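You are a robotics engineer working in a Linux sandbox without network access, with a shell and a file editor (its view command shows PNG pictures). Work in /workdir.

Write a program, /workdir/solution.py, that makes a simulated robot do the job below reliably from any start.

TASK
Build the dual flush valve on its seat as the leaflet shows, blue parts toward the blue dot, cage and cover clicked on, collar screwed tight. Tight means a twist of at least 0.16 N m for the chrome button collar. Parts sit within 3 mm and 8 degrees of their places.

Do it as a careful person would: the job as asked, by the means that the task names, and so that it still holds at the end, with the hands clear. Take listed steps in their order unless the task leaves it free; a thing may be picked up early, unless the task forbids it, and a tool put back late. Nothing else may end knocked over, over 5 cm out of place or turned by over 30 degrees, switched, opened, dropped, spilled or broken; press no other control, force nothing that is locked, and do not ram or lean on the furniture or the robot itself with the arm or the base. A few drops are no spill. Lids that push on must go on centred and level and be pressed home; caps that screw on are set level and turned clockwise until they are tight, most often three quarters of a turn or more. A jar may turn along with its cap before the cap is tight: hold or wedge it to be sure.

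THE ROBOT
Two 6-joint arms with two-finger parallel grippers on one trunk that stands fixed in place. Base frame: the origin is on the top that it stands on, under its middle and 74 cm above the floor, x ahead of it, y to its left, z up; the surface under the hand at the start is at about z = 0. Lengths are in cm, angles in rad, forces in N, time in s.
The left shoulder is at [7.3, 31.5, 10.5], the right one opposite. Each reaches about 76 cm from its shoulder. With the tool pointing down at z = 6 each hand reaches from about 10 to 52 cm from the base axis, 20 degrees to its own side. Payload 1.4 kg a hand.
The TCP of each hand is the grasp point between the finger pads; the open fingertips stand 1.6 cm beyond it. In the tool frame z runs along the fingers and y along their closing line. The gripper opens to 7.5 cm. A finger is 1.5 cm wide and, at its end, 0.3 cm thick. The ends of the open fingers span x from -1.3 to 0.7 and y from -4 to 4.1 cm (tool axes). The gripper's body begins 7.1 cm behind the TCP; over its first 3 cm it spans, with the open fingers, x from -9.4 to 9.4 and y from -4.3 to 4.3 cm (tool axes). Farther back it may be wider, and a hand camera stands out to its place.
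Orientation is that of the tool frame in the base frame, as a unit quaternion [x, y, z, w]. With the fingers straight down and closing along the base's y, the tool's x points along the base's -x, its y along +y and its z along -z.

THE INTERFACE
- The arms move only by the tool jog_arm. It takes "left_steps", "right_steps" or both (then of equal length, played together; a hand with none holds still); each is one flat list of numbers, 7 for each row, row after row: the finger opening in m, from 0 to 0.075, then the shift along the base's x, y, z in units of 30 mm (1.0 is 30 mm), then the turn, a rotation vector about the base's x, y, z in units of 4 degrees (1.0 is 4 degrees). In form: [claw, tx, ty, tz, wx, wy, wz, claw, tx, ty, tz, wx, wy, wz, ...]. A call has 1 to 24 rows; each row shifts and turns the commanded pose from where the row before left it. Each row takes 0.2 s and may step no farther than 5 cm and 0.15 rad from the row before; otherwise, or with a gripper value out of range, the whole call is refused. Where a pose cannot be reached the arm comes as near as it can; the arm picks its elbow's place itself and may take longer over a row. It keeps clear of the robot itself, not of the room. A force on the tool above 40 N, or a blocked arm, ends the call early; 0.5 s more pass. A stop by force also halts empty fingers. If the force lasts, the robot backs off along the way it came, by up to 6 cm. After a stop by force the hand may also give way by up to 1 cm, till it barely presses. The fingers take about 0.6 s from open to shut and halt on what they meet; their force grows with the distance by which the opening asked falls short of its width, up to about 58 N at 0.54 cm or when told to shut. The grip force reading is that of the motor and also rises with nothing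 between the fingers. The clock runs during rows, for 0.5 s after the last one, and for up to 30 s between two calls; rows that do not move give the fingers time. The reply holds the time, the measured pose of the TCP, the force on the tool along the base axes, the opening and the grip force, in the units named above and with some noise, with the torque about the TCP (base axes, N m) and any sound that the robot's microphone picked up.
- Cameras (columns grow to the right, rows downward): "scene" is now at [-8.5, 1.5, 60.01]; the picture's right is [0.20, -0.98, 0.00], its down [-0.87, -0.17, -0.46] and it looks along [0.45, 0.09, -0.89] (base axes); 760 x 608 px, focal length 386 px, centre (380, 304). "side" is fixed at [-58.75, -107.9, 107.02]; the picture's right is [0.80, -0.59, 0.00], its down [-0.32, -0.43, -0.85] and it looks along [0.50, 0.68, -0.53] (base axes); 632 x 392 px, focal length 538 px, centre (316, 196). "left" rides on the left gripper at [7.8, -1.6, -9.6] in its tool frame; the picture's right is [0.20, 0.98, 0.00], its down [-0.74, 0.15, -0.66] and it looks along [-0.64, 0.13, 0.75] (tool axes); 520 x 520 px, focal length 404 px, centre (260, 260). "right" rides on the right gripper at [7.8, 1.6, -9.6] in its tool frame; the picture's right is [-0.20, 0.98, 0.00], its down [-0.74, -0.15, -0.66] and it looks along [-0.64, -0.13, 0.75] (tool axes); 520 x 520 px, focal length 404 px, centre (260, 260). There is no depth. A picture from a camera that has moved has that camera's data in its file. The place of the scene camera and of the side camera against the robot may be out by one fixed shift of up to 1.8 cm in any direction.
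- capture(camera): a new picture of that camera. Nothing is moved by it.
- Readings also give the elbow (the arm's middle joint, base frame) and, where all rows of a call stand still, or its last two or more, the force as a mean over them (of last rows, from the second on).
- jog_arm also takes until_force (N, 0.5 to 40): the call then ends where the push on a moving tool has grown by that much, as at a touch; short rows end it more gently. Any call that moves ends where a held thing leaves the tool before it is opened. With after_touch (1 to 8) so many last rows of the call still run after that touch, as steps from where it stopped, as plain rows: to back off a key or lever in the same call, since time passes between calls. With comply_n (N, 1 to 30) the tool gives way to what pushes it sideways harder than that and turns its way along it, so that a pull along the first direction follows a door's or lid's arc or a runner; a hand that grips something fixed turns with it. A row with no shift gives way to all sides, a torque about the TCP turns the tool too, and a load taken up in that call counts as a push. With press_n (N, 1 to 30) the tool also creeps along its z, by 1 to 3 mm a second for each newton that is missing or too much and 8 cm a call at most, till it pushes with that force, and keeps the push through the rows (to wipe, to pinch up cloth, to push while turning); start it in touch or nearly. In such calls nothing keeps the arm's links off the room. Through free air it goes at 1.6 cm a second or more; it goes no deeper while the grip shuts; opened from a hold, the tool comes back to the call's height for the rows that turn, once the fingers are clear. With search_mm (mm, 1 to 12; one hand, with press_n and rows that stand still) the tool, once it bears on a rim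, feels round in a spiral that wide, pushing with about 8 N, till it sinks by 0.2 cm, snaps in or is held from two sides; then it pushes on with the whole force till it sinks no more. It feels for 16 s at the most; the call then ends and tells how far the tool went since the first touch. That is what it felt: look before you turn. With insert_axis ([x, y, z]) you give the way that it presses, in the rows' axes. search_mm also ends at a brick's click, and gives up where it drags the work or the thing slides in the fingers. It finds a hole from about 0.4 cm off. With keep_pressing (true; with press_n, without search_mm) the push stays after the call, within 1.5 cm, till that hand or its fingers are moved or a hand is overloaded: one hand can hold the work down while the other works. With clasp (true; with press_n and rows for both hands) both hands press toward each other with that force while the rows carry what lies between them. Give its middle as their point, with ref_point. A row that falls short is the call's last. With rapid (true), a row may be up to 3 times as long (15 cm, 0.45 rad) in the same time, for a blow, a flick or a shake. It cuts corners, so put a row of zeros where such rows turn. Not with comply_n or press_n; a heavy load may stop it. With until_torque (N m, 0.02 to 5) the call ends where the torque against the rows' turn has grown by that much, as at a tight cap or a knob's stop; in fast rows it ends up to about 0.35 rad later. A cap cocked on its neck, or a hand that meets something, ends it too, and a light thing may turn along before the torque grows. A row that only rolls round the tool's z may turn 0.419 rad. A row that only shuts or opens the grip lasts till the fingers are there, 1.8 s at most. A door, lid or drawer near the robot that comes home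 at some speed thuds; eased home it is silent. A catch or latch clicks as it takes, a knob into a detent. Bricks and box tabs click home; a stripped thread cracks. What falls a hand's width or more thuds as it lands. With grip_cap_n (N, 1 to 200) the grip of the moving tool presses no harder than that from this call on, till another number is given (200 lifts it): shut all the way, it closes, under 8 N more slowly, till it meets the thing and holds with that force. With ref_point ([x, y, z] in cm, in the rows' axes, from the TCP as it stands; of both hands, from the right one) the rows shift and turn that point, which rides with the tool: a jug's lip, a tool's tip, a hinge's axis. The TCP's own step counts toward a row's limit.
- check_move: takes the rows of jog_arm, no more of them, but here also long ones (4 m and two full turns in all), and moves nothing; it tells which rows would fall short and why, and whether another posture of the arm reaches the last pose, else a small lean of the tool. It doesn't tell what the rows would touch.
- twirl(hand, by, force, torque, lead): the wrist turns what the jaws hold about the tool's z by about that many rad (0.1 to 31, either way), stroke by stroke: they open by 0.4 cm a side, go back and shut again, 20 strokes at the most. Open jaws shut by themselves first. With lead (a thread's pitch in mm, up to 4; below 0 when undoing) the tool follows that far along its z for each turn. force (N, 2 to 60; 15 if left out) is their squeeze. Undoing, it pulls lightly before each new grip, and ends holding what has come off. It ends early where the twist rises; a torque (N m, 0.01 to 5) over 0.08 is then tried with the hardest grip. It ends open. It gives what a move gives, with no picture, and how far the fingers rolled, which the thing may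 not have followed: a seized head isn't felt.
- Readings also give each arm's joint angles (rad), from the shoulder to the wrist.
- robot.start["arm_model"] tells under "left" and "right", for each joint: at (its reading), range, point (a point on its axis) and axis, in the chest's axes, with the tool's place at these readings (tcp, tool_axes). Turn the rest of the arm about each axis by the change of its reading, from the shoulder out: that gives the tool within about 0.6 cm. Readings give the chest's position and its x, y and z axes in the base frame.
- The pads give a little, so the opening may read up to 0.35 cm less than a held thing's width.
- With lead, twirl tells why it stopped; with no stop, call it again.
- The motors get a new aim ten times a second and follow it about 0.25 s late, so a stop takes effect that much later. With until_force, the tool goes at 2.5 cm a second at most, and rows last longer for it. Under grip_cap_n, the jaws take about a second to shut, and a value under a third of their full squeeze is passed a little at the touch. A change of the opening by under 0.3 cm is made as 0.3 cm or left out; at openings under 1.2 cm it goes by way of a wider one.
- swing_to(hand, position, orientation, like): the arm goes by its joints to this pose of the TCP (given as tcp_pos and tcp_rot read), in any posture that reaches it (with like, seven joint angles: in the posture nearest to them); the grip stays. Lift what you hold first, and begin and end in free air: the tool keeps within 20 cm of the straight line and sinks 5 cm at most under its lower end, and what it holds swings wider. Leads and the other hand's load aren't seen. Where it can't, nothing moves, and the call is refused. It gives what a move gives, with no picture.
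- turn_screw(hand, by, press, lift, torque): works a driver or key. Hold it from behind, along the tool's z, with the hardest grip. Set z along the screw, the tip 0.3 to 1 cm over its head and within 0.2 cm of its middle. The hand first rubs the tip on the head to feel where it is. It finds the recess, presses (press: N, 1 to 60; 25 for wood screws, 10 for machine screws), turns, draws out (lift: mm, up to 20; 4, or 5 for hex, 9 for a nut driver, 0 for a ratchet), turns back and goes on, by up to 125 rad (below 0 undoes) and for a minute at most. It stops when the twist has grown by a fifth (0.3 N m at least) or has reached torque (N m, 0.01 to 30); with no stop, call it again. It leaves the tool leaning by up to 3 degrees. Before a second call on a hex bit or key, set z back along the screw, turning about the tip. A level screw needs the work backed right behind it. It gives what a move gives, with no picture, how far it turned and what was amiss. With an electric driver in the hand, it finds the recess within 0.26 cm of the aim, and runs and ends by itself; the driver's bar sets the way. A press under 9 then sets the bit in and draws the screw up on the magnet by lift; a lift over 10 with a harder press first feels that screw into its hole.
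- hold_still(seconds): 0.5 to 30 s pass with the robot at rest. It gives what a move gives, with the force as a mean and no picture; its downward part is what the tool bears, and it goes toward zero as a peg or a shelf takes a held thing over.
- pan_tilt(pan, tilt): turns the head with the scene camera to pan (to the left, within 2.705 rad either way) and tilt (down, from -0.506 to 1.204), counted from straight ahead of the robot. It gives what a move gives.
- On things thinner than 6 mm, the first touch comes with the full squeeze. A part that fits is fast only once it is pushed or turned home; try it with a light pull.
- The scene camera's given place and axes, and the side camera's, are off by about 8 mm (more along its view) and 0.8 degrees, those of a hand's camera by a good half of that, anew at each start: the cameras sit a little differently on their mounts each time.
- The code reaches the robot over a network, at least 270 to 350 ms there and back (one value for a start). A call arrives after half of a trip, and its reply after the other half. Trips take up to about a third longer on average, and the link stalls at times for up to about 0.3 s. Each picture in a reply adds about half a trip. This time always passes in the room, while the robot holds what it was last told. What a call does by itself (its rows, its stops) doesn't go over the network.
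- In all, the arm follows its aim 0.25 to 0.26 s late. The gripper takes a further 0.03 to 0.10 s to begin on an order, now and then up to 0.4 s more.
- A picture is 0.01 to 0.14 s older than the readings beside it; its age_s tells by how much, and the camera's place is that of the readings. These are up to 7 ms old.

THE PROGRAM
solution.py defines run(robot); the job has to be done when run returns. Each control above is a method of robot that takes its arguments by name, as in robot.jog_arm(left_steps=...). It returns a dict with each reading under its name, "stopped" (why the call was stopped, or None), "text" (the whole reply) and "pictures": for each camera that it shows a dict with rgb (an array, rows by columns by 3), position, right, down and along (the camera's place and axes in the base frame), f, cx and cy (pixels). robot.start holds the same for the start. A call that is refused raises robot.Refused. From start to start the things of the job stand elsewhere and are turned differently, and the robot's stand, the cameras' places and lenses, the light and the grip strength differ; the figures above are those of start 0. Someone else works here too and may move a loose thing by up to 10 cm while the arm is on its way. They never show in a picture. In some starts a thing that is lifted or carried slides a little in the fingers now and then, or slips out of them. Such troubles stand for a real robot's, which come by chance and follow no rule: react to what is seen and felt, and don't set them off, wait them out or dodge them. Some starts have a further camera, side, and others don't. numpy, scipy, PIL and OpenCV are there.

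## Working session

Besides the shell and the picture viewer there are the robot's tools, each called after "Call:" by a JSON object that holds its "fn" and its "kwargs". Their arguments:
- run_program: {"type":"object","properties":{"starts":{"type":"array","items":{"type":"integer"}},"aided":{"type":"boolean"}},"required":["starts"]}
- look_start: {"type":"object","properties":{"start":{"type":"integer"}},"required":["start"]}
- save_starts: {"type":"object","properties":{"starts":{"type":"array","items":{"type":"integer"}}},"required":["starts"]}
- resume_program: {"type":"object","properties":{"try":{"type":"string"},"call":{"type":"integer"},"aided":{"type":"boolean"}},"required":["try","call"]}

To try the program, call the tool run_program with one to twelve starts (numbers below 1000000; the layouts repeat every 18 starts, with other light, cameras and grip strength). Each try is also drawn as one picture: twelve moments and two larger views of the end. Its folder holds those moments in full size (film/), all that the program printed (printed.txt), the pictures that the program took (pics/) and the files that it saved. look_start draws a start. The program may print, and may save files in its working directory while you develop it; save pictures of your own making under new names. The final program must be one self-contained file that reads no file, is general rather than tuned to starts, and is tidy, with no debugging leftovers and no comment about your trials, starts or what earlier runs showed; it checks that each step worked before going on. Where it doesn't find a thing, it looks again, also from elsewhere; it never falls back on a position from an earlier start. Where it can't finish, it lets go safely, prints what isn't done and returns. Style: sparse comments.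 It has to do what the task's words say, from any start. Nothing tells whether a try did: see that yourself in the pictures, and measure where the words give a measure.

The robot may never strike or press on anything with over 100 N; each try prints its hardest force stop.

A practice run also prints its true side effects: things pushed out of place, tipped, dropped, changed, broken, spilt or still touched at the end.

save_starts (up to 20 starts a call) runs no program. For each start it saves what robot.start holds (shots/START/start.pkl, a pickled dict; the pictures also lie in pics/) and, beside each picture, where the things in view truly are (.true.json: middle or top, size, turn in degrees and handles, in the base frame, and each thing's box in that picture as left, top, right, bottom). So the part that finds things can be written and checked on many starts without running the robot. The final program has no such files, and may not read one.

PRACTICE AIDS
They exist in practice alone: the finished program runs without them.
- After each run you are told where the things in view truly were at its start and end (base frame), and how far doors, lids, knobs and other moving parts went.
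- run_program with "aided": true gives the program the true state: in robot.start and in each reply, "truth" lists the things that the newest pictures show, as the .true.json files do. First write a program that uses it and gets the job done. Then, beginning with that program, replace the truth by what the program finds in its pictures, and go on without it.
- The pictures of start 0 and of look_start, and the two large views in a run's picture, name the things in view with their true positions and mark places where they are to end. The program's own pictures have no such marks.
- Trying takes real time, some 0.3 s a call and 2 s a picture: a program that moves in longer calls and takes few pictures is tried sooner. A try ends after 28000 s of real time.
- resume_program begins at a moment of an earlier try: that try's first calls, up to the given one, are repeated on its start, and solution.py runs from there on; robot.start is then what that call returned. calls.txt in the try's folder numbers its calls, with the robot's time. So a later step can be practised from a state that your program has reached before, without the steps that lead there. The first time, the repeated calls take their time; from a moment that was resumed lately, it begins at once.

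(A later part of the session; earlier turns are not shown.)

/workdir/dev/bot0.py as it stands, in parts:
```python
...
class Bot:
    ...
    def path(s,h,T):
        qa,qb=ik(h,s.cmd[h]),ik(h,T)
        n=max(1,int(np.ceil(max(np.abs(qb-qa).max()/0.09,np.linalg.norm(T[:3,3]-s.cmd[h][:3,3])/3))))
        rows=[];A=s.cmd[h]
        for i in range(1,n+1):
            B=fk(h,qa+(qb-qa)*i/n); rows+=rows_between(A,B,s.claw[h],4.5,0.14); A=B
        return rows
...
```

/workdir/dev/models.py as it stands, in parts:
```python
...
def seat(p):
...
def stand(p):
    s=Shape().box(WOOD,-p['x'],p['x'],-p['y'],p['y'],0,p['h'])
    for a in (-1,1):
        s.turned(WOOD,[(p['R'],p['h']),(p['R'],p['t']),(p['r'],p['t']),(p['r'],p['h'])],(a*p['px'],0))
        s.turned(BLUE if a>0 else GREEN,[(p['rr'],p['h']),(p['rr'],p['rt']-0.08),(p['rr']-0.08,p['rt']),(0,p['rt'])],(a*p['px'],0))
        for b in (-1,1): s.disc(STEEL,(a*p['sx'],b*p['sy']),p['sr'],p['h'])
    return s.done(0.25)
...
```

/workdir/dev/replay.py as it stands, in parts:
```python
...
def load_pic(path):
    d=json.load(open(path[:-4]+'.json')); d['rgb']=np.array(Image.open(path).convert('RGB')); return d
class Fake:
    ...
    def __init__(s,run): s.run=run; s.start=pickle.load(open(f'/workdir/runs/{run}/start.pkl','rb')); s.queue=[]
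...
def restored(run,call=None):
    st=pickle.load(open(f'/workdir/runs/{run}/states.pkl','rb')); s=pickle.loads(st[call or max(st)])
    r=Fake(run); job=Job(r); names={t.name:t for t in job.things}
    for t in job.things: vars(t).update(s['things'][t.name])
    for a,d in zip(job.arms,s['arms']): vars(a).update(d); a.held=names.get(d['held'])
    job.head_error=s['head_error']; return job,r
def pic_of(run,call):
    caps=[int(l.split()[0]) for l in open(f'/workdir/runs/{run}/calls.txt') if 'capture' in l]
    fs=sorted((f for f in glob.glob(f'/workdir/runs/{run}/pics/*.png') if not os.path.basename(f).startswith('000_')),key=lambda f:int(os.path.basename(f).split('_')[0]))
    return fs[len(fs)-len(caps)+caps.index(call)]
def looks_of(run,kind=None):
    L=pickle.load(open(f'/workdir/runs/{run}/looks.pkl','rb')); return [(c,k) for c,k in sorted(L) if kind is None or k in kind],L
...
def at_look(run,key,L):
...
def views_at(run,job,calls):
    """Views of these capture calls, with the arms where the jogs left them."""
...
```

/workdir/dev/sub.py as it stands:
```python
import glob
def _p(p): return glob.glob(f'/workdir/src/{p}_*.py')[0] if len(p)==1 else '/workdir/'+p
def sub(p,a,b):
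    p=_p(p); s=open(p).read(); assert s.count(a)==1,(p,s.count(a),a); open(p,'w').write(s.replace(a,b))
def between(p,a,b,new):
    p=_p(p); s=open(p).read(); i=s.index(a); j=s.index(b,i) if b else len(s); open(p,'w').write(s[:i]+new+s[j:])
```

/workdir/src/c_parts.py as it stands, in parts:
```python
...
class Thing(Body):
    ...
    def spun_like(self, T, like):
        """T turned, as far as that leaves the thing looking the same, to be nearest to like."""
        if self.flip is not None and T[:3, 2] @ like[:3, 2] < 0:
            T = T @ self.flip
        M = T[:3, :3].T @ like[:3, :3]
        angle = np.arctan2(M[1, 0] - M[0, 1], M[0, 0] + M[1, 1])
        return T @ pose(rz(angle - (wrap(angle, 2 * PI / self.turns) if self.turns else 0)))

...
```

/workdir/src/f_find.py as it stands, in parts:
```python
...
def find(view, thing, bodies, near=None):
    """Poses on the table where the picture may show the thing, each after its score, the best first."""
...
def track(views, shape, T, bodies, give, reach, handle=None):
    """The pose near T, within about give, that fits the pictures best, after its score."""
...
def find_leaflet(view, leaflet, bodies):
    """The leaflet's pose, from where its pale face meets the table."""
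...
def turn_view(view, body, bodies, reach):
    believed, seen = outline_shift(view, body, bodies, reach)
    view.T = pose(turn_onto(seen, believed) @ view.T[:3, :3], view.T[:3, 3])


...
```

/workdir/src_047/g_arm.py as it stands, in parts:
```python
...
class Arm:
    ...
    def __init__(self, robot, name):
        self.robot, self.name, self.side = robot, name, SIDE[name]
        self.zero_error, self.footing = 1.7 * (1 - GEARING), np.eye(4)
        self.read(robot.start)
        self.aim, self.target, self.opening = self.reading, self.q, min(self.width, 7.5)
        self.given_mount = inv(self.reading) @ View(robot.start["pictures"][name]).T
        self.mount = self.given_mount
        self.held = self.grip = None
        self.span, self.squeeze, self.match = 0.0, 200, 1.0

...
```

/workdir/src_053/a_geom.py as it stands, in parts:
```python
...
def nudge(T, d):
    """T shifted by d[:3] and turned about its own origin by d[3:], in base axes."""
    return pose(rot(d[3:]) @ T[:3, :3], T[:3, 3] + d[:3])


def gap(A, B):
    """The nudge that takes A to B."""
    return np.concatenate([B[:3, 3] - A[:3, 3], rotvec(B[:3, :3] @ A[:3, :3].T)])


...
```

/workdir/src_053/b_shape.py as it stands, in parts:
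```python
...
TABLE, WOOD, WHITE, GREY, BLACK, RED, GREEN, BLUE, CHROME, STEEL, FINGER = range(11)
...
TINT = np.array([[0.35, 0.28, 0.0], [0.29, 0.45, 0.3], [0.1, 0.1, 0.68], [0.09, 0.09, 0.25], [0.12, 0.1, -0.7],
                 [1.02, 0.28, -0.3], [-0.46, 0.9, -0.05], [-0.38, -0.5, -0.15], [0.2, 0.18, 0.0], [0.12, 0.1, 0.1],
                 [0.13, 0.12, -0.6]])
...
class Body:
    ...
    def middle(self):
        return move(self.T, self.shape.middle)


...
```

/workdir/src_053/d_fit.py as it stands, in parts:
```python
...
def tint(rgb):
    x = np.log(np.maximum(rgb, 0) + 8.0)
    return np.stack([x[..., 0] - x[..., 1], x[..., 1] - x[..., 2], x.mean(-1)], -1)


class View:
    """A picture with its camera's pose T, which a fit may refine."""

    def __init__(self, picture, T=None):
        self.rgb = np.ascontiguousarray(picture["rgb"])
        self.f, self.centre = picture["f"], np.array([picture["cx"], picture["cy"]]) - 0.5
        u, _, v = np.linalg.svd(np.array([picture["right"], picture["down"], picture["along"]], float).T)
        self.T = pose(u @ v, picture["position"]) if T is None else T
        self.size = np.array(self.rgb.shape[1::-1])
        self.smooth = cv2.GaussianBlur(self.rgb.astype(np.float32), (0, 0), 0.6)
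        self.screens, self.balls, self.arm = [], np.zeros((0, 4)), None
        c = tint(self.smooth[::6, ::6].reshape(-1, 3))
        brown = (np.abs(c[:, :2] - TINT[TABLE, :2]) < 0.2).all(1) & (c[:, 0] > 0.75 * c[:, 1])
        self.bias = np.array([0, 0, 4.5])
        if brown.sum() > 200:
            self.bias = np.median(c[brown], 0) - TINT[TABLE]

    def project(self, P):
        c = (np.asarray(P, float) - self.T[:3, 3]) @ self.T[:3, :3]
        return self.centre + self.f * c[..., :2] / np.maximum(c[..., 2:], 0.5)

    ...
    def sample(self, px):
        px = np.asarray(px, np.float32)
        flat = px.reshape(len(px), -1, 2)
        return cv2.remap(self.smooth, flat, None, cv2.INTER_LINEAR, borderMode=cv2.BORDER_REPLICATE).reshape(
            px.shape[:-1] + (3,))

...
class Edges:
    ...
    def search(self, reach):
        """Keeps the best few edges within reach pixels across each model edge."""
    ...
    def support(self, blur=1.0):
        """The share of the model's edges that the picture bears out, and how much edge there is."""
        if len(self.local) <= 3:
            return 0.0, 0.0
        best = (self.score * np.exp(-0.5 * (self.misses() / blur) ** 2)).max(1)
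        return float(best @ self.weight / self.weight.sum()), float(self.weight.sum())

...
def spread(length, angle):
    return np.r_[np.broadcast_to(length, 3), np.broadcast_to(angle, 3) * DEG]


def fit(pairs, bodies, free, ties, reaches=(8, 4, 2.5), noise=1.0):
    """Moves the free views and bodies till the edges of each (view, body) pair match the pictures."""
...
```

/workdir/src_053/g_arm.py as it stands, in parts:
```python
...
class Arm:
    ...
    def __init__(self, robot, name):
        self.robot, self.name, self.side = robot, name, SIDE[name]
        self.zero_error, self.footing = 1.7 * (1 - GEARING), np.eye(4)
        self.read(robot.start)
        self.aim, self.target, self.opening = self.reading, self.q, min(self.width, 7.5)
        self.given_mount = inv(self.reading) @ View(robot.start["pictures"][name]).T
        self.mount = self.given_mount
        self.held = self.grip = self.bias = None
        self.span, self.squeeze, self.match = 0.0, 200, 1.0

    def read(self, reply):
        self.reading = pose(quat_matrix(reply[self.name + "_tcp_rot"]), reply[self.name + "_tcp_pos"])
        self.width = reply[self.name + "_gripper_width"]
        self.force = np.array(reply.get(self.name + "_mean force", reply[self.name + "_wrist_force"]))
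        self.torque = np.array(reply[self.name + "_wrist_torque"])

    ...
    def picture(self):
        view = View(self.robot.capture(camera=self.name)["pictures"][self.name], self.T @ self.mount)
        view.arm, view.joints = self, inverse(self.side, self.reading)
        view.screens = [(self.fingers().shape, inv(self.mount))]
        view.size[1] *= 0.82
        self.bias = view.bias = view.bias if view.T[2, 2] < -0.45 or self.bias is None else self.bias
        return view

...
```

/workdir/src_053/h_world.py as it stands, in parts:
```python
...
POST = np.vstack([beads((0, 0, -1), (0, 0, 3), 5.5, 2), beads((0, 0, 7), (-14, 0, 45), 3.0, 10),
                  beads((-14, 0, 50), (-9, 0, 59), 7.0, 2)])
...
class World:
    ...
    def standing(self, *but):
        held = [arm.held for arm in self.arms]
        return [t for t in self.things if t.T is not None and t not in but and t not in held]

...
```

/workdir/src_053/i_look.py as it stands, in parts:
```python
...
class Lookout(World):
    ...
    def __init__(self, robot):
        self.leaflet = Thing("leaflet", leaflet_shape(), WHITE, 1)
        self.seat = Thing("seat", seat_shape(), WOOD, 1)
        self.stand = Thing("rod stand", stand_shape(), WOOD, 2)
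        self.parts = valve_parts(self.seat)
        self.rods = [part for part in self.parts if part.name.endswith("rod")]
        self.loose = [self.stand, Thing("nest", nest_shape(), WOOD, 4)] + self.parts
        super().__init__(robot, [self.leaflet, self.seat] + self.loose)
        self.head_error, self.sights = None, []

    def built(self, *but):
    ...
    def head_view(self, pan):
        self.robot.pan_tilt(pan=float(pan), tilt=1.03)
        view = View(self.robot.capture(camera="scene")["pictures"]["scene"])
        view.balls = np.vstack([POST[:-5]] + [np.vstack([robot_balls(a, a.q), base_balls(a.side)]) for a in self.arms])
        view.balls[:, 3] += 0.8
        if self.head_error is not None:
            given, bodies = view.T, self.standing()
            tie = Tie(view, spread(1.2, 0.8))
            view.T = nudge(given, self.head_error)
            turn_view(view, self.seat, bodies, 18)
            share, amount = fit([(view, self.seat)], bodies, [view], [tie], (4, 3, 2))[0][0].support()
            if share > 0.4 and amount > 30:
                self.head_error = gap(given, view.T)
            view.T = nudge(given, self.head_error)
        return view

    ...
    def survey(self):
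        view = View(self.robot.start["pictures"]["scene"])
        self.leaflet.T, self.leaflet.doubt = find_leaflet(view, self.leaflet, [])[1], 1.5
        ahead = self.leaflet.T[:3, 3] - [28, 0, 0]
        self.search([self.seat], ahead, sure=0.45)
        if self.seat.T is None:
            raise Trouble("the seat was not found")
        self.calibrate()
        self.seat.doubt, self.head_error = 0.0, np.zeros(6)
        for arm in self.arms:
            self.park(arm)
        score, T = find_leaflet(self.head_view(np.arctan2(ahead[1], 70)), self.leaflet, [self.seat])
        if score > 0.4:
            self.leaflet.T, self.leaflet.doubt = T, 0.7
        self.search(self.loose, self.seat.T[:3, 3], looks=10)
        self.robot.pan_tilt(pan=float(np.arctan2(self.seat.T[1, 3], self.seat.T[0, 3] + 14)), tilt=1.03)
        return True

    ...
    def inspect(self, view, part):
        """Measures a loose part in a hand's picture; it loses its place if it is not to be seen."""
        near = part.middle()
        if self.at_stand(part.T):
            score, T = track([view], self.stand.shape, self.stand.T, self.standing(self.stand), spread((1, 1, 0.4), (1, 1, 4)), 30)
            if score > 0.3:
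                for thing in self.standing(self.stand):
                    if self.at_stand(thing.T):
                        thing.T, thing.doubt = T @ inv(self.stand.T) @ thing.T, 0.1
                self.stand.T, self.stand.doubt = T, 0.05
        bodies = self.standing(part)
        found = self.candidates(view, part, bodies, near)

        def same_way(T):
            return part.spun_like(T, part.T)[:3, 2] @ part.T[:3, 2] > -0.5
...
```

```bash
cd /workdir; cp -r src src_054; cat > dev/e15.py <<'EOF'
from sub import *
sub('d','def __init__(self, picture, T=None):','def __init__(self, picture, T=None, bias=None):')
between('d','        c = tint(self.smooth[::6, ::6].reshape(-1, 3))','    def project(self, P):','''        self.bias = self.balance(bias)

    def balance(self, earlier):
        """How the picture's tints differ from TINT, judged by the table; earlier is the same for another picture of its camera."""
        px = np.stack(np.meshgrid(*(np.arange(0, n, 6) for n in self.size)), -1).reshape(-1, 2)
        c, ground = tint(self.sample(px)) - TINT[TABLE], self.ground(px)[:, :2]
        if earlier is None:
            brown = (np.abs(ground - (25, -3)) < (25, 37)).all(1) & (np.abs(c[:, :2]) < 0.3).all(1)
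            earlier = np.percentile(c[brown], 60, axis=0) if brown.any() else np.array([0, 0, 4.5])
        table = (np.abs(ground - (30, 0)) < (50, 110)).all(1) & (np.abs(c - earlier)[:, :2] < 0.12).all(1)
        return np.median(c[table], 0) if table.sum() > 200 else earlier

''')
sub('g','["pictures"][self.name], self.T @ self.mount)','["pictures"][self.name], self.T @ self.mount, self.bias)')
sub('i','''        self.head_error, self.sights = None, []
''','''        self.first_view = View(robot.start["pictures"]["scene"])
        self.head_error, self.sights = None, []
''')
sub('i','''["pictures"]["scene"])
        view.balls = np.vstack([POST[:-5]]''','''["pictures"]["scene"], bias=self.first_view.bias)
        view.balls = np.vstack([POST[:-5]]''')
between('i','            view.T = nudge(given, self.head_error)\n            turn_view','            view.T = nudge(given, self.head_error)\n        return view','''            for reach in (18, 50):
                view.T = nudge(given, self.head_error)
                turn_view(view, self.seat, bodies, reach)
                share, amount = fit([(view, self.seat)], bodies, [view], [tie], (4, 3, 2))[0][0].support()
                if share > 0.4 and amount > 30:
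                    self.head_error = gap(given, view.T)
                    break
''')
sub('i','''        view = View(self.robot.start["pictures"]["scene"])
        self.leaflet.T, self.leaflet.doubt = find_leaflet(view, self.leaflet, [])[1], 1.5''','''        self.leaflet.T, self.leaflet.doubt = find_leaflet(self.first_view, self.leaflet, [])[1], 1.5''')
sub('i','''            score, T = track([view], self.stand.shape, self.stand.T, self.standing(self.stand), spread((1, 1, 0.4), (1, 1, 4)), 30)
            if score > 0.3:
''','''            others = self.standing(self.stand)
            score, T = track([view], self.stand.shape, self.stand.T, others, spread((1, 1, 0.4), (1, 1, 4)), 30)
            if score < 0.4:
                score, T = max([(score, T)] + find(view, self.stand, others, near), key=lambda m: m[0])
            if score > 0.3:
                T = self.stand.spun_like(T, self.stand.T)
''')
EOF
cd dev; python3 e15.py; cd ..; cat > dev/t54.py <<'EOF'
exec(open('/workdir/dev/replay.py').read())
def old(v):
    c=tint(v.smooth[::6,::6].reshape(-1,3)); b=(np.abs(c[:,:2]-TINT[TABLE,:2])<0.2).all(1)&(c[:,0]>0.75*c[:,1])
    return np.median(c[b],0)-TINT[TABLE] if b.sum()>200 else np.array([0,0,4.5])
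for d in sorted(glob.glob('/workdir/runs/'+sys.argv[1]+'_*')):
    run=os.path.basename(d); out=[]
    for cam in ('scene','left','right'):
        fs=sorted((f for f in glob.glob(f'{d}/pics/*_{cam}.png') if not os.path.basename(f).startswith('000_')),key=lambda f:int(os.path.basename(f).split('_')[0]))
        bias=View(pickle.load(open(d+'/start.pkl','rb'))['pictures']['scene']).bias if cam=='scene' else None
        B,D=[],[]
        for f in fs[:60]:
            v=View(load_pic(f),None,bias)
            if cam!='scene' and v.T[2,2]>-0.45 and bias is not None: continue
            if cam!='scene': bias=v.bias
            B.append(v.bias); D.append(v.bias-old(v))
        B,D=np.array(B),np.array(D)
        out.append(f"{cam[0]} sd{B.std(0).round(2)} mean d{D.mean(0).round(2)} max{np.abs(D).max(0).round(2)}")
    print(run[4:],*out,flush=True)
EOF
(python3 dev/t54.py 054 > /tmp/a.txt & python3 dev/t54.py 053 > /tmp/b.txt; wait); cat /tmp/a.txt /tmp/b.txt | sed 's/  */ /g; s/0\././g'
```

```text
start86 s sd[. . .01] mean d[ . . -.] max[. . .] l sd[.01 .01 .05] mean d[-. . .] max[. . .01] r sd[.01 .01 .11] mean d[-. . .] max[. . .01]
start87 s sd[. . .01] mean d[-. -. -.] max[. . .] l sd[.01 .01 .05] mean d[-. . .] max[. . .01] r sd[. . .05] mean d[-. . .01] max[. . .02]
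start88 s sd[. . .01] mean d[-. . .] max[. . .] l sd[.01 .01 .04] mean d[-. . .02] max[.01 .01 .07] r sd[.01 .01 .08] mean d[-. . .01] max[. . .03]
start89 s sd[. . .02] mean d[. . .] max[. . .] l sd[.02 .02 .11] mean d[. .01 .04] max[.02 .03 .15] r sd[.02 .03 .04] mean d[.01 .01 .04] max[.01 .02 .07]
start90 s sd[. . .02] mean d[-. . .] max[. . .] l sd[.01 .02 .07] mean d[. . .01] max[. .01 .04] r sd[.01 .01 .07] mean d[-.01 -. -.02] max[.09 .02 .18]
start91 s sd[. . .02] mean d[-. -. .] max[. . .] l sd[.01 .01 .08] mean d[. .01 .05] max[.01 .01 .09] r sd[.01 .01 .08] mean d[-. . .01] max[. . .02]
start92 s sd[. . .01] mean d[-. . .] max[. . .] l sd[.01 .01 .15] mean d[-.01 -. .01] max[.02 .01 .03] r sd[.02 .02 .07] mean d[-.01 . .03] max[.02 .02 .2 ]
start93 s sd[. . .01] mean d[ .01 .01 -.04] max[.02 .02 .05] l sd[.01 .01 .07] mean d[. .01 .03] max[.01 .02 .06] r sd[.01 .01 .08] mean d[-. . .01] max[. .01 .02]
start94 s sd[. . .] mean d[ .02 .02 -.01] max[.06 .07 .03] l sd[.01 .01 .06] mean d[-. . .01] max[.01 .01 .03] r sd[.01 .01 .04] mean d[. .01 .04] max[. .01 .06]
start95 s sd[. . .02] mean d[ .23 .15 -.04] max[.24 .16 .08] l sd[.02 .02 .08] mean d[. . .02] max[.01 .02 .07] r sd[.02 .03 .15] mean d[. .01 .04] max[.01 .03 .18]
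start96 s sd[. . .01] mean d[. . .] max[. . .] l sd[.02 .02 .11] mean d[. .01 .04] max[.02 .02 .17] r sd[.02 .02 .07] mean d[ .01 .01 -.01] max[.02 .02 .06]
start97 s sd[. . .01] mean d[-. . .] max[. . .] l sd[.02 .02 .11] mean d[. .01 .03] max[.01 .01 .07] r sd[.01 .01 .08] mean d[-. . .] max[.01 .01 .01]
start74 s sd[. . .01] mean d[. . .01] max[. . .01] l sd[.01 .01 .06] mean d[-. . .02] max[.01 .01 .04] r sd[.01 .01 .11] mean d[-. . .01] max[.02 .01 .03]
start75 s sd[. . .02] mean d[-. . .] max[. . .01] l sd[.01 .01 .07] mean d[-. . .01] max[. .01 .03] r sd[.01 .01 .15] mean d[-. . .] max[. . .02]
start76 s sd[. . .01] mean d[. . .01] max[. . .01] l sd[.01 .02 .09] mean d[. .01 .08] max[.01 .02 .24] r sd[.01 .01 .12] mean d[.01 .02 .1 ] max[.01 .02 .12]
start77 s sd[. . .02] mean d[-. . .] max[. . .] l sd[.01 .01 .06] mean d[-. . .01] max[. .01 .03] r sd[. .01 .09] mean d[.04 .03 .07] max[.1 .06 .15]
start78 s sd[. . .01] mean d[-. . .] max[. . .] l sd[.01 .01 .06] mean d[. . .01] max[. .01 .03] r sd[.01 . .05] mean d[. . .01] max[. .01 .02]
start79 s sd[. . .01] mean d[. . .] max[. . .] l sd[.01 .02 .07] mean d[. .01 .01] max[.01 .01 .04] r sd[.01 .02 .08] mean d[. .01 .02] max[.01 .01 .05]
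start80 s sd[. . .] mean d[-. . .] max[. . .] l sd[.01 .01 .07] mean d[-. . .] max[. . .03] r sd[.01 .01 .11] mean d[-. . .] max[.01 . .02]
start81 s sd[. . .02] mean d[-. . .] max[. . .] l sd[.01 .01 .03] mean d[-. . .01] max[. . .01] r sd[.01 .01 .08] mean d[. . .02] max[.01 .01 .04]
start82 s sd[. . .01] mean d[-. . .] max[. . .] l sd[.01 .01 .07] mean d[-. . .01] max[.01 . .04] r sd[.01 .01 .05] mean d[-.01 . .02] max[.02 .02 .08]
start83 s sd[. . .01] mean d[-. . .] max[. . .] l sd[.08 .05 .54] mean d[-.07 -.04 .06] max[.23 .17 1.18] r sd[.01 .02 .12] mean d[. .01 .04] max[.01 .03 .1 ]
start84 s sd[. . .01] mean d[-. -. .] max[. . .] l sd[.01 .01 .06] mean d[-. . .] max[.01 . .01] r sd[. . .06] mean d[-. -. -.] max[. . .01]
start85 s sd[. . .01] mean d[-. . .] max[. . .] l sd[.01 .01 .07] mean d[-. . .01] max[.01 .01 .04] r sd[.01 .01 .11] mean d[. . .02] max[. .01 .03]
```

```bash
cd /workdir; cat > dev/e16.py <<'EOF'
from sub import *
sub('g','["pictures"][self.name], self.T @ self.mount, self.bias)','["pictures"][self.name], self.T @ self.mount, *self.biases[:1])')
sub('g','''        self.bias = view.bias = view.bias if view.T[2, 2] < -0.45 or self.bias is None else self.bias
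''','''        if view.T[2, 2] < -0.45 or not self.biases:
            self.biases.append(view.bias)
        view.bias = self.biases[-1]
''')
sub('g','''        self.held = self.grip = self.bias = None
        self.span, self.squeeze, self.match = 0.0, 200, 1.0''','''        self.held = self.grip = None
        self.span, self.squeeze, self.match, self.biases = 0.0, 200, 1.0, []''')
sub('d','(np.abs(c - earlier)[:, :2] < 0.12).all(1)','(np.abs(c - earlier) < (0.12, 0.12, 0.9)).all(1)')
EOF
cd dev; python3 e16.py; cd ..; sed -i "s/if cam!='scene': bias=v.bias/if bias is None: bias=v.bias/" dev/t54.py
python3 - <<'EOF'
s=open('/workdir/dev/replay.py').read()
s=s.replace("""    for a,d in zip(job.arms,s['arms']): vars(a).update(d); a.held=names.get(d['held'])
    job.head_error=s['head_error']
    args""","""    for a,d in zip(job.arms,s['arms']):
        vars(a).update(d); a.held=names.get(d['held'])
        if d.get('bias') is not None: a.biases=[d['bias']]
    job.head_error=s['head_error']
    args""")
open('/workdir/dev/replay.py','w').write(s)
EOF
(python3 dev/t54.py 054 > /tmp/a.txt & python3 dev/t54.py 053 > /tmp/b.txt; wait); cat /tmp/a.txt /tmp/b.txt | sed 's/  */ /g; s/0\././g' | grep "83\|90\|95\|77\|76\|92"
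cat > dev/t55.py <<'EOF'
exec(open('/workdir/dev/replay.py').read())
for run,calls in (('054_start90',(41,43,45)),('054_start95',(45,47,49))):
    keys,L=looks_of(run,['search']); s,args=pickle.loads(L[keys[1]]); L[keys[1]]=pickle.dumps((s,[]))
    job,args=at_look(run,keys[1],L)
    job.views_around=lambda near:(v for c,v in views_at(run,job,calls))
    note=lambda tag,**k: print(tag,k)
    job.search(job.loose,job.seat.T[:3,3],looks=3)
    print(job.head_error,{t.name:None if t.T is None else t.middle()[:2].round(1).tolist() for t in job.things})
EOF
python3 dev/t55.py
```

```text
start90 s sd[. . .02] mean d[-. . .] max[. . .] l sd[.01 .02 .07] mean d[. . .02] max[.01 .01 .06] r sd[.01 .01 .1 ] mean d[-.02 -. .02] max[.09 .03 .09]
start92 s sd[. . .01] mean d[-. . .] max[. . .] l sd[.01 .01 .16] mean d[-.01 -. .01] max[.01 .01 .03] r sd[.01 .02 .07] mean d[-. . .04] max[.02 .02 .17]
start95 s sd[. . .02] mean d[ .23 .15 -.04] max[.24 .16 .08] l sd[.02 .02 .09] mean d[. .01 .04] max[.01 .01 .13] r sd[.02 .03 .14] mean d[.01 .01 .05] max[.01 .03 .17]
start76 s sd[. . .01] mean d[. . .01] max[. . .01] l sd[.01 .01 .1 ] mean d[.01 .01 .1 ] max[.01 .02 .3 ] r sd[.01 .01 .1 ] mean d[.01 .02 .14] max[.02 .02 .14]
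start77 s sd[. . .02] mean d[-. . .] max[. . .01] l sd[.01 .01 .06] mean d[-. . .01] max[. .01 .03] r sd[. .01 .09] mean d[.04 .03 .07] max[.1 .06 .14]
start83 s sd[. . .01] mean d[-. . .] max[. . .] l sd[. . .03] mean d[.06 .07 .64] max[.11 .12 1.23] r sd[.01 .02 .12] mean d[. .01 .04] max[.01 .02 .12]
search {'low': {'rod stand': 0.51, 'washer': 0.0, 'blue button': 0.52}}
search {'low': {'rod stand': 0.52, 'washer': 0.0, 'blue button': 0.52}}
search {'low': {'rod stand': 0.52, 'washer': 0.0}}
[ 0.41  2.29  0.6   0.01 -0.    0.04] {'leaflet': [59.2, 20.8], 'seat': [28.9, 17.7], 'rod stand': [23.5, -6.0], 'nest': [31.1, 32.8], 'washer': None, 'lift tube': [40.0, 28.9], 'cage': [49.5, -19.2], 'blue float': [16.7, 6.7], 'green float': [15.1, 20.2], 'cover': [37.9, 50.5], 'blue push rod': [23.5, -3.9], 'green push rod': [23.6, -8.1], 'collar': [4.0, 10.5], 'blue button': [20.5, 40.3], 'green button': [32.3, -0.0]}
search {'low': {'rod stand': 0.44, 'cage': 0.5, 'blue button': 0.34, 'green button': 0.43}}
search {'low': {'rod stand': 0.45, 'blue button': 0.41, 'green button': 0.43}}
search {'low': {'rod stand': 0.47, 'blue button': 0.43, 'green button': 0.43}}
[-0.23 -0.67  0.62  0.    0.   -0.01] {'leaflet': [57.1, 9.0], 'seat': [28.1, 6.9], 'rod stand': [22.3, -16.7], 'nest': [30.6, 22.0], 'washer': [29.4, -8.2], 'lift tube': [15.5, -1.2], 'cage': [34.3, -25.8], 'blue float': [40.2, 3.5], 'green float': [4.5, 15.3], 'cover': [28.9, 44.1], 'blue push rod': [22.2, -14.6], 'green push rod': [22.3, -18.8], 'collar': [8.9, -14.8], 'blue button': [42.5, 19.8], 'green button': [37.1, -2.9]}
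```

Call:
{"fn": "save_starts", "kwargs": {"starts": [5000,5001,5002,5003,5004,5005,5006,5007,5008,5009,5010,5011,5012,5013,5014,5015,5016,5017,5018,5019]}}

```text
shots/5000: start.pkl, pics/000_scene.true.json, pics/000_right.true.json, pics/000_left.true.json, pics/000_side.true.json
shots/5001: start.pkl, pics/000_scene.true.json, pics/000_right.true.json, pics/000_left.true.json, pics/000_side.true.json
shots/5002: start.pkl, pics/000_scene.true.json, pics/000_right.true.json, pics/000_left.true.json, pics/000_side.true.json
shots/5003: start.pkl, pics/000_scene.true.json, pics/000_right.true.json, pics/000_left.true.json, pics/000_side.true.json
shots/5004: start.pkl, pics/000_scene.true.json, pics/000_right.true.json, pics/000_left.true.json, pics/000_side.true.json
shots/5005: start.pkl, pics/000_scene.true.json, pics/000_right.true.json, pics/000_left.true.json, pics/000_side.true.json
shots/5006: start.pkl, pics/000_scene.true.json, pics/000_right.true.json, pics/000_left.true.json, pics/000_side.true.json
shots/5007: start.pkl, pics/000_scene.true.json, pics/000_right.true.json, pics/000_left.true.json, pics/000_side.true.json
shots/5008: start.pkl, pics/000_scene.true.json, pics/000_right.true.json, pics/000_left.true.json, pics/000_side.true.json
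shots/5009: start.pkl, pics/000_scene.true.json, pics/000_right.true.json, pics/000_left.true.json, pics/000_side.true.json
shots/5010: start.pkl, pics/000_scene.true.json, pics/000_right.true.json, pics/000_left.true.json, pics/000_side.true.json
shots/5011: start.pkl, pics/000_scene.true.json, pics/000_right.true.json, pics/000_left.true.json, pics/000_side.true.json
shots/5012: start.pkl, pics/000_scene.true.json, pics/000_right.true.json, pics/000_left.true.json, pics/000_side.true.json
shots/5013: start.pkl, pics/000_scene.true.json, pics/000_right.true.json, pics/000_left.true.json, pics/000_side.true.json
shots/5014: start.pkl, pics/000_scene.true.json, pics/000_right.true.json, pics/000_left.true.json, pics/000_side.true.json
shots/5015: start.pkl, pics/000_scene.true.json, pics/000_right.true.json, pics/000_left.true.json, pics/000_side.true.json
shots/5016: start.pkl, pics/000_scene.true.json, pics/000_right.true.json, pics/000_left.true.json, pics/000_side.true.json
shots/5017: start.pkl, pics/000_scene.true.json, pics/000_right.true.json, pics/000_left.true.json, pics/000_side.true.json
shots/5018: start.pkl, pics/000_scene.true.json, pics/000_right.true.json, pics/000_left.true.json, pics/000_side.true.json
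shots/5019: start.pkl, pics/000_scene.true.json, pics/000_right.true.json, pics/000_left.true.json, pics/000_side.true.json
```

```bash
cd /workdir; ls shots | wc -l; ls shots/5000 shots/5000/pics; du -sh shots runs; df -h /workdir | tail -1
```

```text
38
shots/5000:
pics
start.pkl

shots/5000/pics:
000_left.json
000_left.png
000_left.true.json
000_right.json
000_right.png
000_right.true.json
000_scene.json
000_scene.png
000_scene.true.json
000_side.json
000_side.png
000_side.true.json
201M	shots
7.8G	runs
/dev/vda        252G  9.5G   72G  12% /
```

Call:
{"fn": "save_starts", "kwargs": {"starts": [5020,5021,5022,5023,5024,5025,5026,5027,5028,5029,5030,5031,5032,5033,5034,5035,5036,5037,5038,5039]}}

```text
shots/5020: start.pkl, pics/000_scene.true.json, pics/000_right.true.json, pics/000_left.true.json, pics/000_side.true.json
shots/5021: start.pkl, pics/000_scene.true.json, pics/000_right.true.json, pics/000_left.true.json, pics/000_side.true.json
shots/5022: start.pkl, pics/000_scene.true.json, pics/000_right.true.json, pics/000_left.true.json, pics/000_side.true.json
shots/5023: start.pkl, pics/000_scene.true.json, pics/000_right.true.json, pics/000_left.true.json, pics/000_side.true.json
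shots/5024: start.pkl, pics/000_scene.true.json, pics/000_right.true.json, pics/000_left.true.json, pics/000_side.true.json
shots/5025: start.pkl, pics/000_scene.true.json, pics/000_right.true.json, pics/000_left.true.json, pics/000_side.true.json
shots/5026: start.pkl, pics/000_scene.true.json, pics/000_right.true.json, pics/000_left.true.json, pics/000_side.true.json
shots/5027: start.pkl, pics/000_scene.true.json, pics/000_right.true.json, pics/000_left.true.json, pics/000_side.true.json
shots/5028: start.pkl, pics/000_scene.true.json, pics/000_right.true.json, pics/000_left.true.json, pics/000_side.true.json
shots/5029: start.pkl, pics/000_scene.true.json, pics/000_right.true.json, pics/000_left.true.json, pics/000_side.true.json
shots/5030: start.pkl, pics/000_scene.true.json, pics/000_right.true.json, pics/000_left.true.json, pics/000_side.true.json
shots/5031: start.pkl, pics/000_scene.true.json, pics/000_right.true.json, pics/000_left.true.json, pics/000_side.true.json
shots/5032: start.pkl, pics/000_scene.true.json, pics/000_right.true.json, pics/000_left.true.json, pics/000_side.true.json
shots/5033: start.pkl, pics/000_scene.true.json, pics/000_right.true.json, pics/000_left.true.json, pics/000_side.true.json
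shots/5034: start.pkl, pics/000_scene.true.json, pics/000_right.true.json, pics/000_left.true.json, pics/000_side.true.json
shots/5035: start.pkl, pics/000_scene.true.json, pics/000_right.true.json, pics/000_left.true.json, pics/000_side.true.json
shots/5036: start.pkl, pics/000_scene.true.json, pics/000_right.true.json, pics/000_left.true.json, pics/000_side.true.json
shots/5037: start.pkl, pics/000_scene.true.json, pics/000_right.true.json, pics/000_left.true.json, pics/000_side.true.json
shots/5038: start.pkl, pics/000_scene.true.json, pics/000_right.true.json, pics/000_left.true.json, pics/000_side.true.json
shots/5039: start.pkl, pics/000_scene.true.json, pics/000_right.true.json, pics/000_left.true.json, pics/000_side.true.json
```

Call:
{"fn": "save_starts", "kwargs": {"starts": [5040,5041,5042,5043,5044,5045,5046,5047,5048,5049,5050,5051,5052,5053,5054,5055,5056,5057,5058,5059]}}

```text
shots/5040: start.pkl, pics/000_scene.true.json, pics/000_right.true.json, pics/000_left.true.json, pics/000_side.true.json
shots/5041: start.pkl, pics/000_scene.true.json, pics/000_right.true.json, pics/000_left.true.json, pics/000_side.true.json
shots/5042: start.pkl, pics/000_scene.true.json, pics/000_right.true.json, pics/000_left.true.json, pics/000_side.true.json
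shots/5043: start.pkl, pics/000_scene.true.json, pics/000_right.true.json, pics/000_left.true.json, pics/000_side.true.json
shots/5044: start.pkl, pics/000_scene.true.json, pics/000_right.true.json, pics/000_left.true.json, pics/000_side.true.json
shots/5045: start.pkl, pics/000_scene.true.json, pics/000_right.true.json, pics/000_left.true.json, pics/000_side.true.json
shots/5046: start.pkl, pics/000_scene.true.json, pics/000_right.true.json, pics/000_left.true.json, pics/000_side.true.json
shots/5047: start.pkl, pics/000_scene.true.json, pics/000_right.true.json, pics/000_left.true.json, pics/000_side.true.json
shots/5048: start.pkl, pics/000_scene.true.json, pics/000_right.true.json, pics/000_left.true.json, pics/000_side.true.json
shots/5049: start.pkl, pics/000_scene.true.json, pics/000_right.true.json, pics/000_left.true.json, pics/000_side.true.json
shots/5050: start.pkl, pics/000_scene.true.json, pics/000_right.true.json, pics/000_left.true.json, pics/000_side.true.json
shots/5051: start.pkl, pics/000_scene.true.json, pics/000_right.true.json, pics/000_left.true.json, pics/000_side.true.json
shots/5052: start.pkl, pics/000_scene.true.json, pics/000_right.true.json, pics/000_left.true.json, pics/000_side.true.json
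shots/5053: start.pkl, pics/000_scene.true.json, pics/000_right.true.json, pics/000_left.true.json, pics/000_side.true.json
shots/5054: start.pkl, pics/000_scene.true.json, pics/000_right.true.json, pics/000_left.true.json, pics/000_side.true.json
shots/5055: start.pkl, pics/000_scene.true.json, pics/000_right.true.json, pics/000_left.true.json, pics/000_side.true.json
shots/5056: start.pkl, pics/000_scene.true.json, pics/000_right.true.json, pics/000_left.true.json, pics/000_side.true.json
shots/5057: start.pkl, pics/000_scene.true.json, pics/000_right.true.json, pics/000_left.true.json, pics/000_side.true.json
shots/5058: start.pkl, pics/000_scene.true.json, pics/000_right.true.json, pics/000_left.true.json, pics/000_side.true.json
shots/5059: start.pkl, pics/000_scene.true.json, pics/000_right.true.json, pics/000_left.true.json, pics/000_side.true.json
```

Call:
{"fn": "save_starts", "kwargs": {"starts": [5060,5061,5062,5063,5064,5065,5066,5067,5068,5069,5070,5071,5072,5073,5074,5075,5076,5077,5078,5079]}}

```text
shots/5060: start.pkl, pics/000_scene.true.json, pics/000_right.true.json, pics/000_left.true.json, pics/000_side.true.json
shots/5061: start.pkl, pics/000_scene.true.json, pics/000_right.true.json, pics/000_left.true.json, pics/000_side.true.json
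shots/5062: start.pkl, pics/000_scene.true.json, pics/000_right.true.json, pics/000_left.true.json, pics/000_side.true.json
shots/5063: start.pkl, pics/000_scene.true.json, pics/000_right.true.json, pics/000_left.true.json, pics/000_side.true.json
shots/5064: start.pkl, pics/000_scene.true.json, pics/000_right.true.json, pics/000_left.true.json, pics/000_side.true.json
shots/5065: start.pkl, pics/000_scene.true.json, pics/000_right.true.json, pics/000_left.true.json, pics/000_side.true.json
shots/5066: start.pkl, pics/000_scene.true.json, pics/000_right.true.json, pics/000_left.true.json, pics/000_side.true.json
shots/5067: start.pkl, pics/000_scene.true.json, pics/000_right.true.json, pics/000_left.true.json, pics/000_side.true.json
shots/5068: start.pkl, pics/000_scene.true.json, pics/000_right.true.json, pics/000_left.true.json, pics/000_side.true.json
shots/5069: start.pkl, pics/000_scene.true.json, pics/000_right.true.json, pics/000_left.true.json, pics/000_side.true.json
shots/5070: start.pkl, pics/000_scene.true.json, pics/000_right.true.json, pics/000_left.true.json, pics/000_side.true.json
shots/5071: start.pkl, pics/000_scene.true.json, pics/000_right.true.json, pics/000_left.true.json, pics/000_side.true.json
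shots/5072: start.pkl, pics/000_scene.true.json, pics/000_right.true.json, pics/000_left.true.json, pics/000_side.true.json
shots/5073: start.pkl, pics/000_scene.true.json, pics/000_right.true.json, pics/000_left.true.json, pics/000_side.true.json
shots/5074: start.pkl, pics/000_scene.true.json, pics/000_right.true.json, pics/000_left.true.json, pics/000_side.true.json
shots/5075: start.pkl, pics/000_scene.true.json, pics/000_right.true.json, pics/000_left.true.json, pics/000_side.true.json
shots/5076: start.pkl, pics/000_scene.true.json, pics/000_right.true.json, pics/000_left.true.json, pics/000_side.true.json
shots/5077: start.pkl, pics/000_scene.true.json, pics/000_right.true.json, pics/000_left.true.json, pics/000_side.true.json
shots/5078: start.pkl, pics/000_scene.true.json, pics/000_right.true.json, pics/000_left.true.json, pics/000_side.true.json
shots/5079: start.pkl, pics/000_scene.true.json, pics/000_right.true.json, pics/000_left.true.json, pics/000_side.true.json
```

Call:
{"fn": "save_starts", "kwargs": {"starts": [5080,5081,5082,5083,5084,5085,5086,5087,5088,5089,5090,5091,5092,5093,5094,5095,5096,5097,5098,5099]}}

```text
shots/5080: start.pkl, pics/000_scene.true.json, pics/000_right.true.json, pics/000_left.true.json, pics/000_side.true.json
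shots/5081: start.pkl, pics/000_scene.true.json, pics/000_right.true.json, pics/000_left.true.json, pics/000_side.true.json
shots/5082: start.pkl, pics/000_scene.true.json, pics/000_right.true.json, pics/000_left.true.json, pics/000_side.true.json
shots/5083: start.pkl, pics/000_scene.true.json, pics/000_right.true.json, pics/000_left.true.json, pics/000_side.true.json
shots/5084: start.pkl, pics/000_scene.true.json, pics/000_right.true.json, pics/000_left.true.json, pics/000_side.true.json
shots/5085: start.pkl, pics/000_scene.true.json, pics/000_right.true.json, pics/000_left.true.json, pics/000_side.true.json
shots/5086: start.pkl, pics/000_scene.true.json, pics/000_right.true.json, pics/000_left.true.json, pics/000_side.true.json
shots/5087: start.pkl, pics/000_scene.true.json, pics/000_right.true.json, pics/000_left.true.json, pics/000_side.true.json
shots/5088: start.pkl, pics/000_scene.true.json, pics/000_right.true.json, pics/000_left.true.json, pics/000_side.true.json
shots/5089: start.pkl, pics/000_scene.true.json, pics/000_right.true.json, pics/000_left.true.json, pics/000_side.true.json
shots/5090: start.pkl, pics/000_scene.true.json, pics/000_right.true.json, pics/000_left.true.json, pics/000_side.true.json
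shots/5091: start.pkl, pics/000_scene.true.json, pics/000_right.true.json, pics/000_left.true.json, pics/000_side.true.json
shots/5092: start.pkl, pics/000_scene.true.json, pics/000_right.true.json, pics/000_left.true.json, pics/000_side.true.json
shots/5093: start.pkl, pics/000_scene.true.json, pics/000_right.true.json, pics/000_left.true.json, pics/000_side.true.json
shots/5094: start.pkl, pics/000_scene.true.json, pics/000_right.true.json, pics/000_left.true.json, pics/000_side.true.json
shots/5095: start.pkl, pics/000_scene.true.json, pics/000_right.true.json, pics/000_left.true.json, pics/000_side.true.json
shots/5096: start.pkl, pics/000_scene.true.json, pics/000_right.true.json, pics/000_left.true.json, pics/000_side.true.json
shots/5097: start.pkl, pics/000_scene.true.json, pics/000_right.true.json, pics/000_left.true.json, pics/000_side.true.json
shots/5098: start.pkl, pics/000_scene.true.json, pics/000_right.true.json, pics/000_left.true.json, pics/000_side.true.json
shots/5099: start.pkl, pics/000_scene.true.json, pics/000_right.true.json, pics/000_left.true.json, pics/000_side.true.json
```

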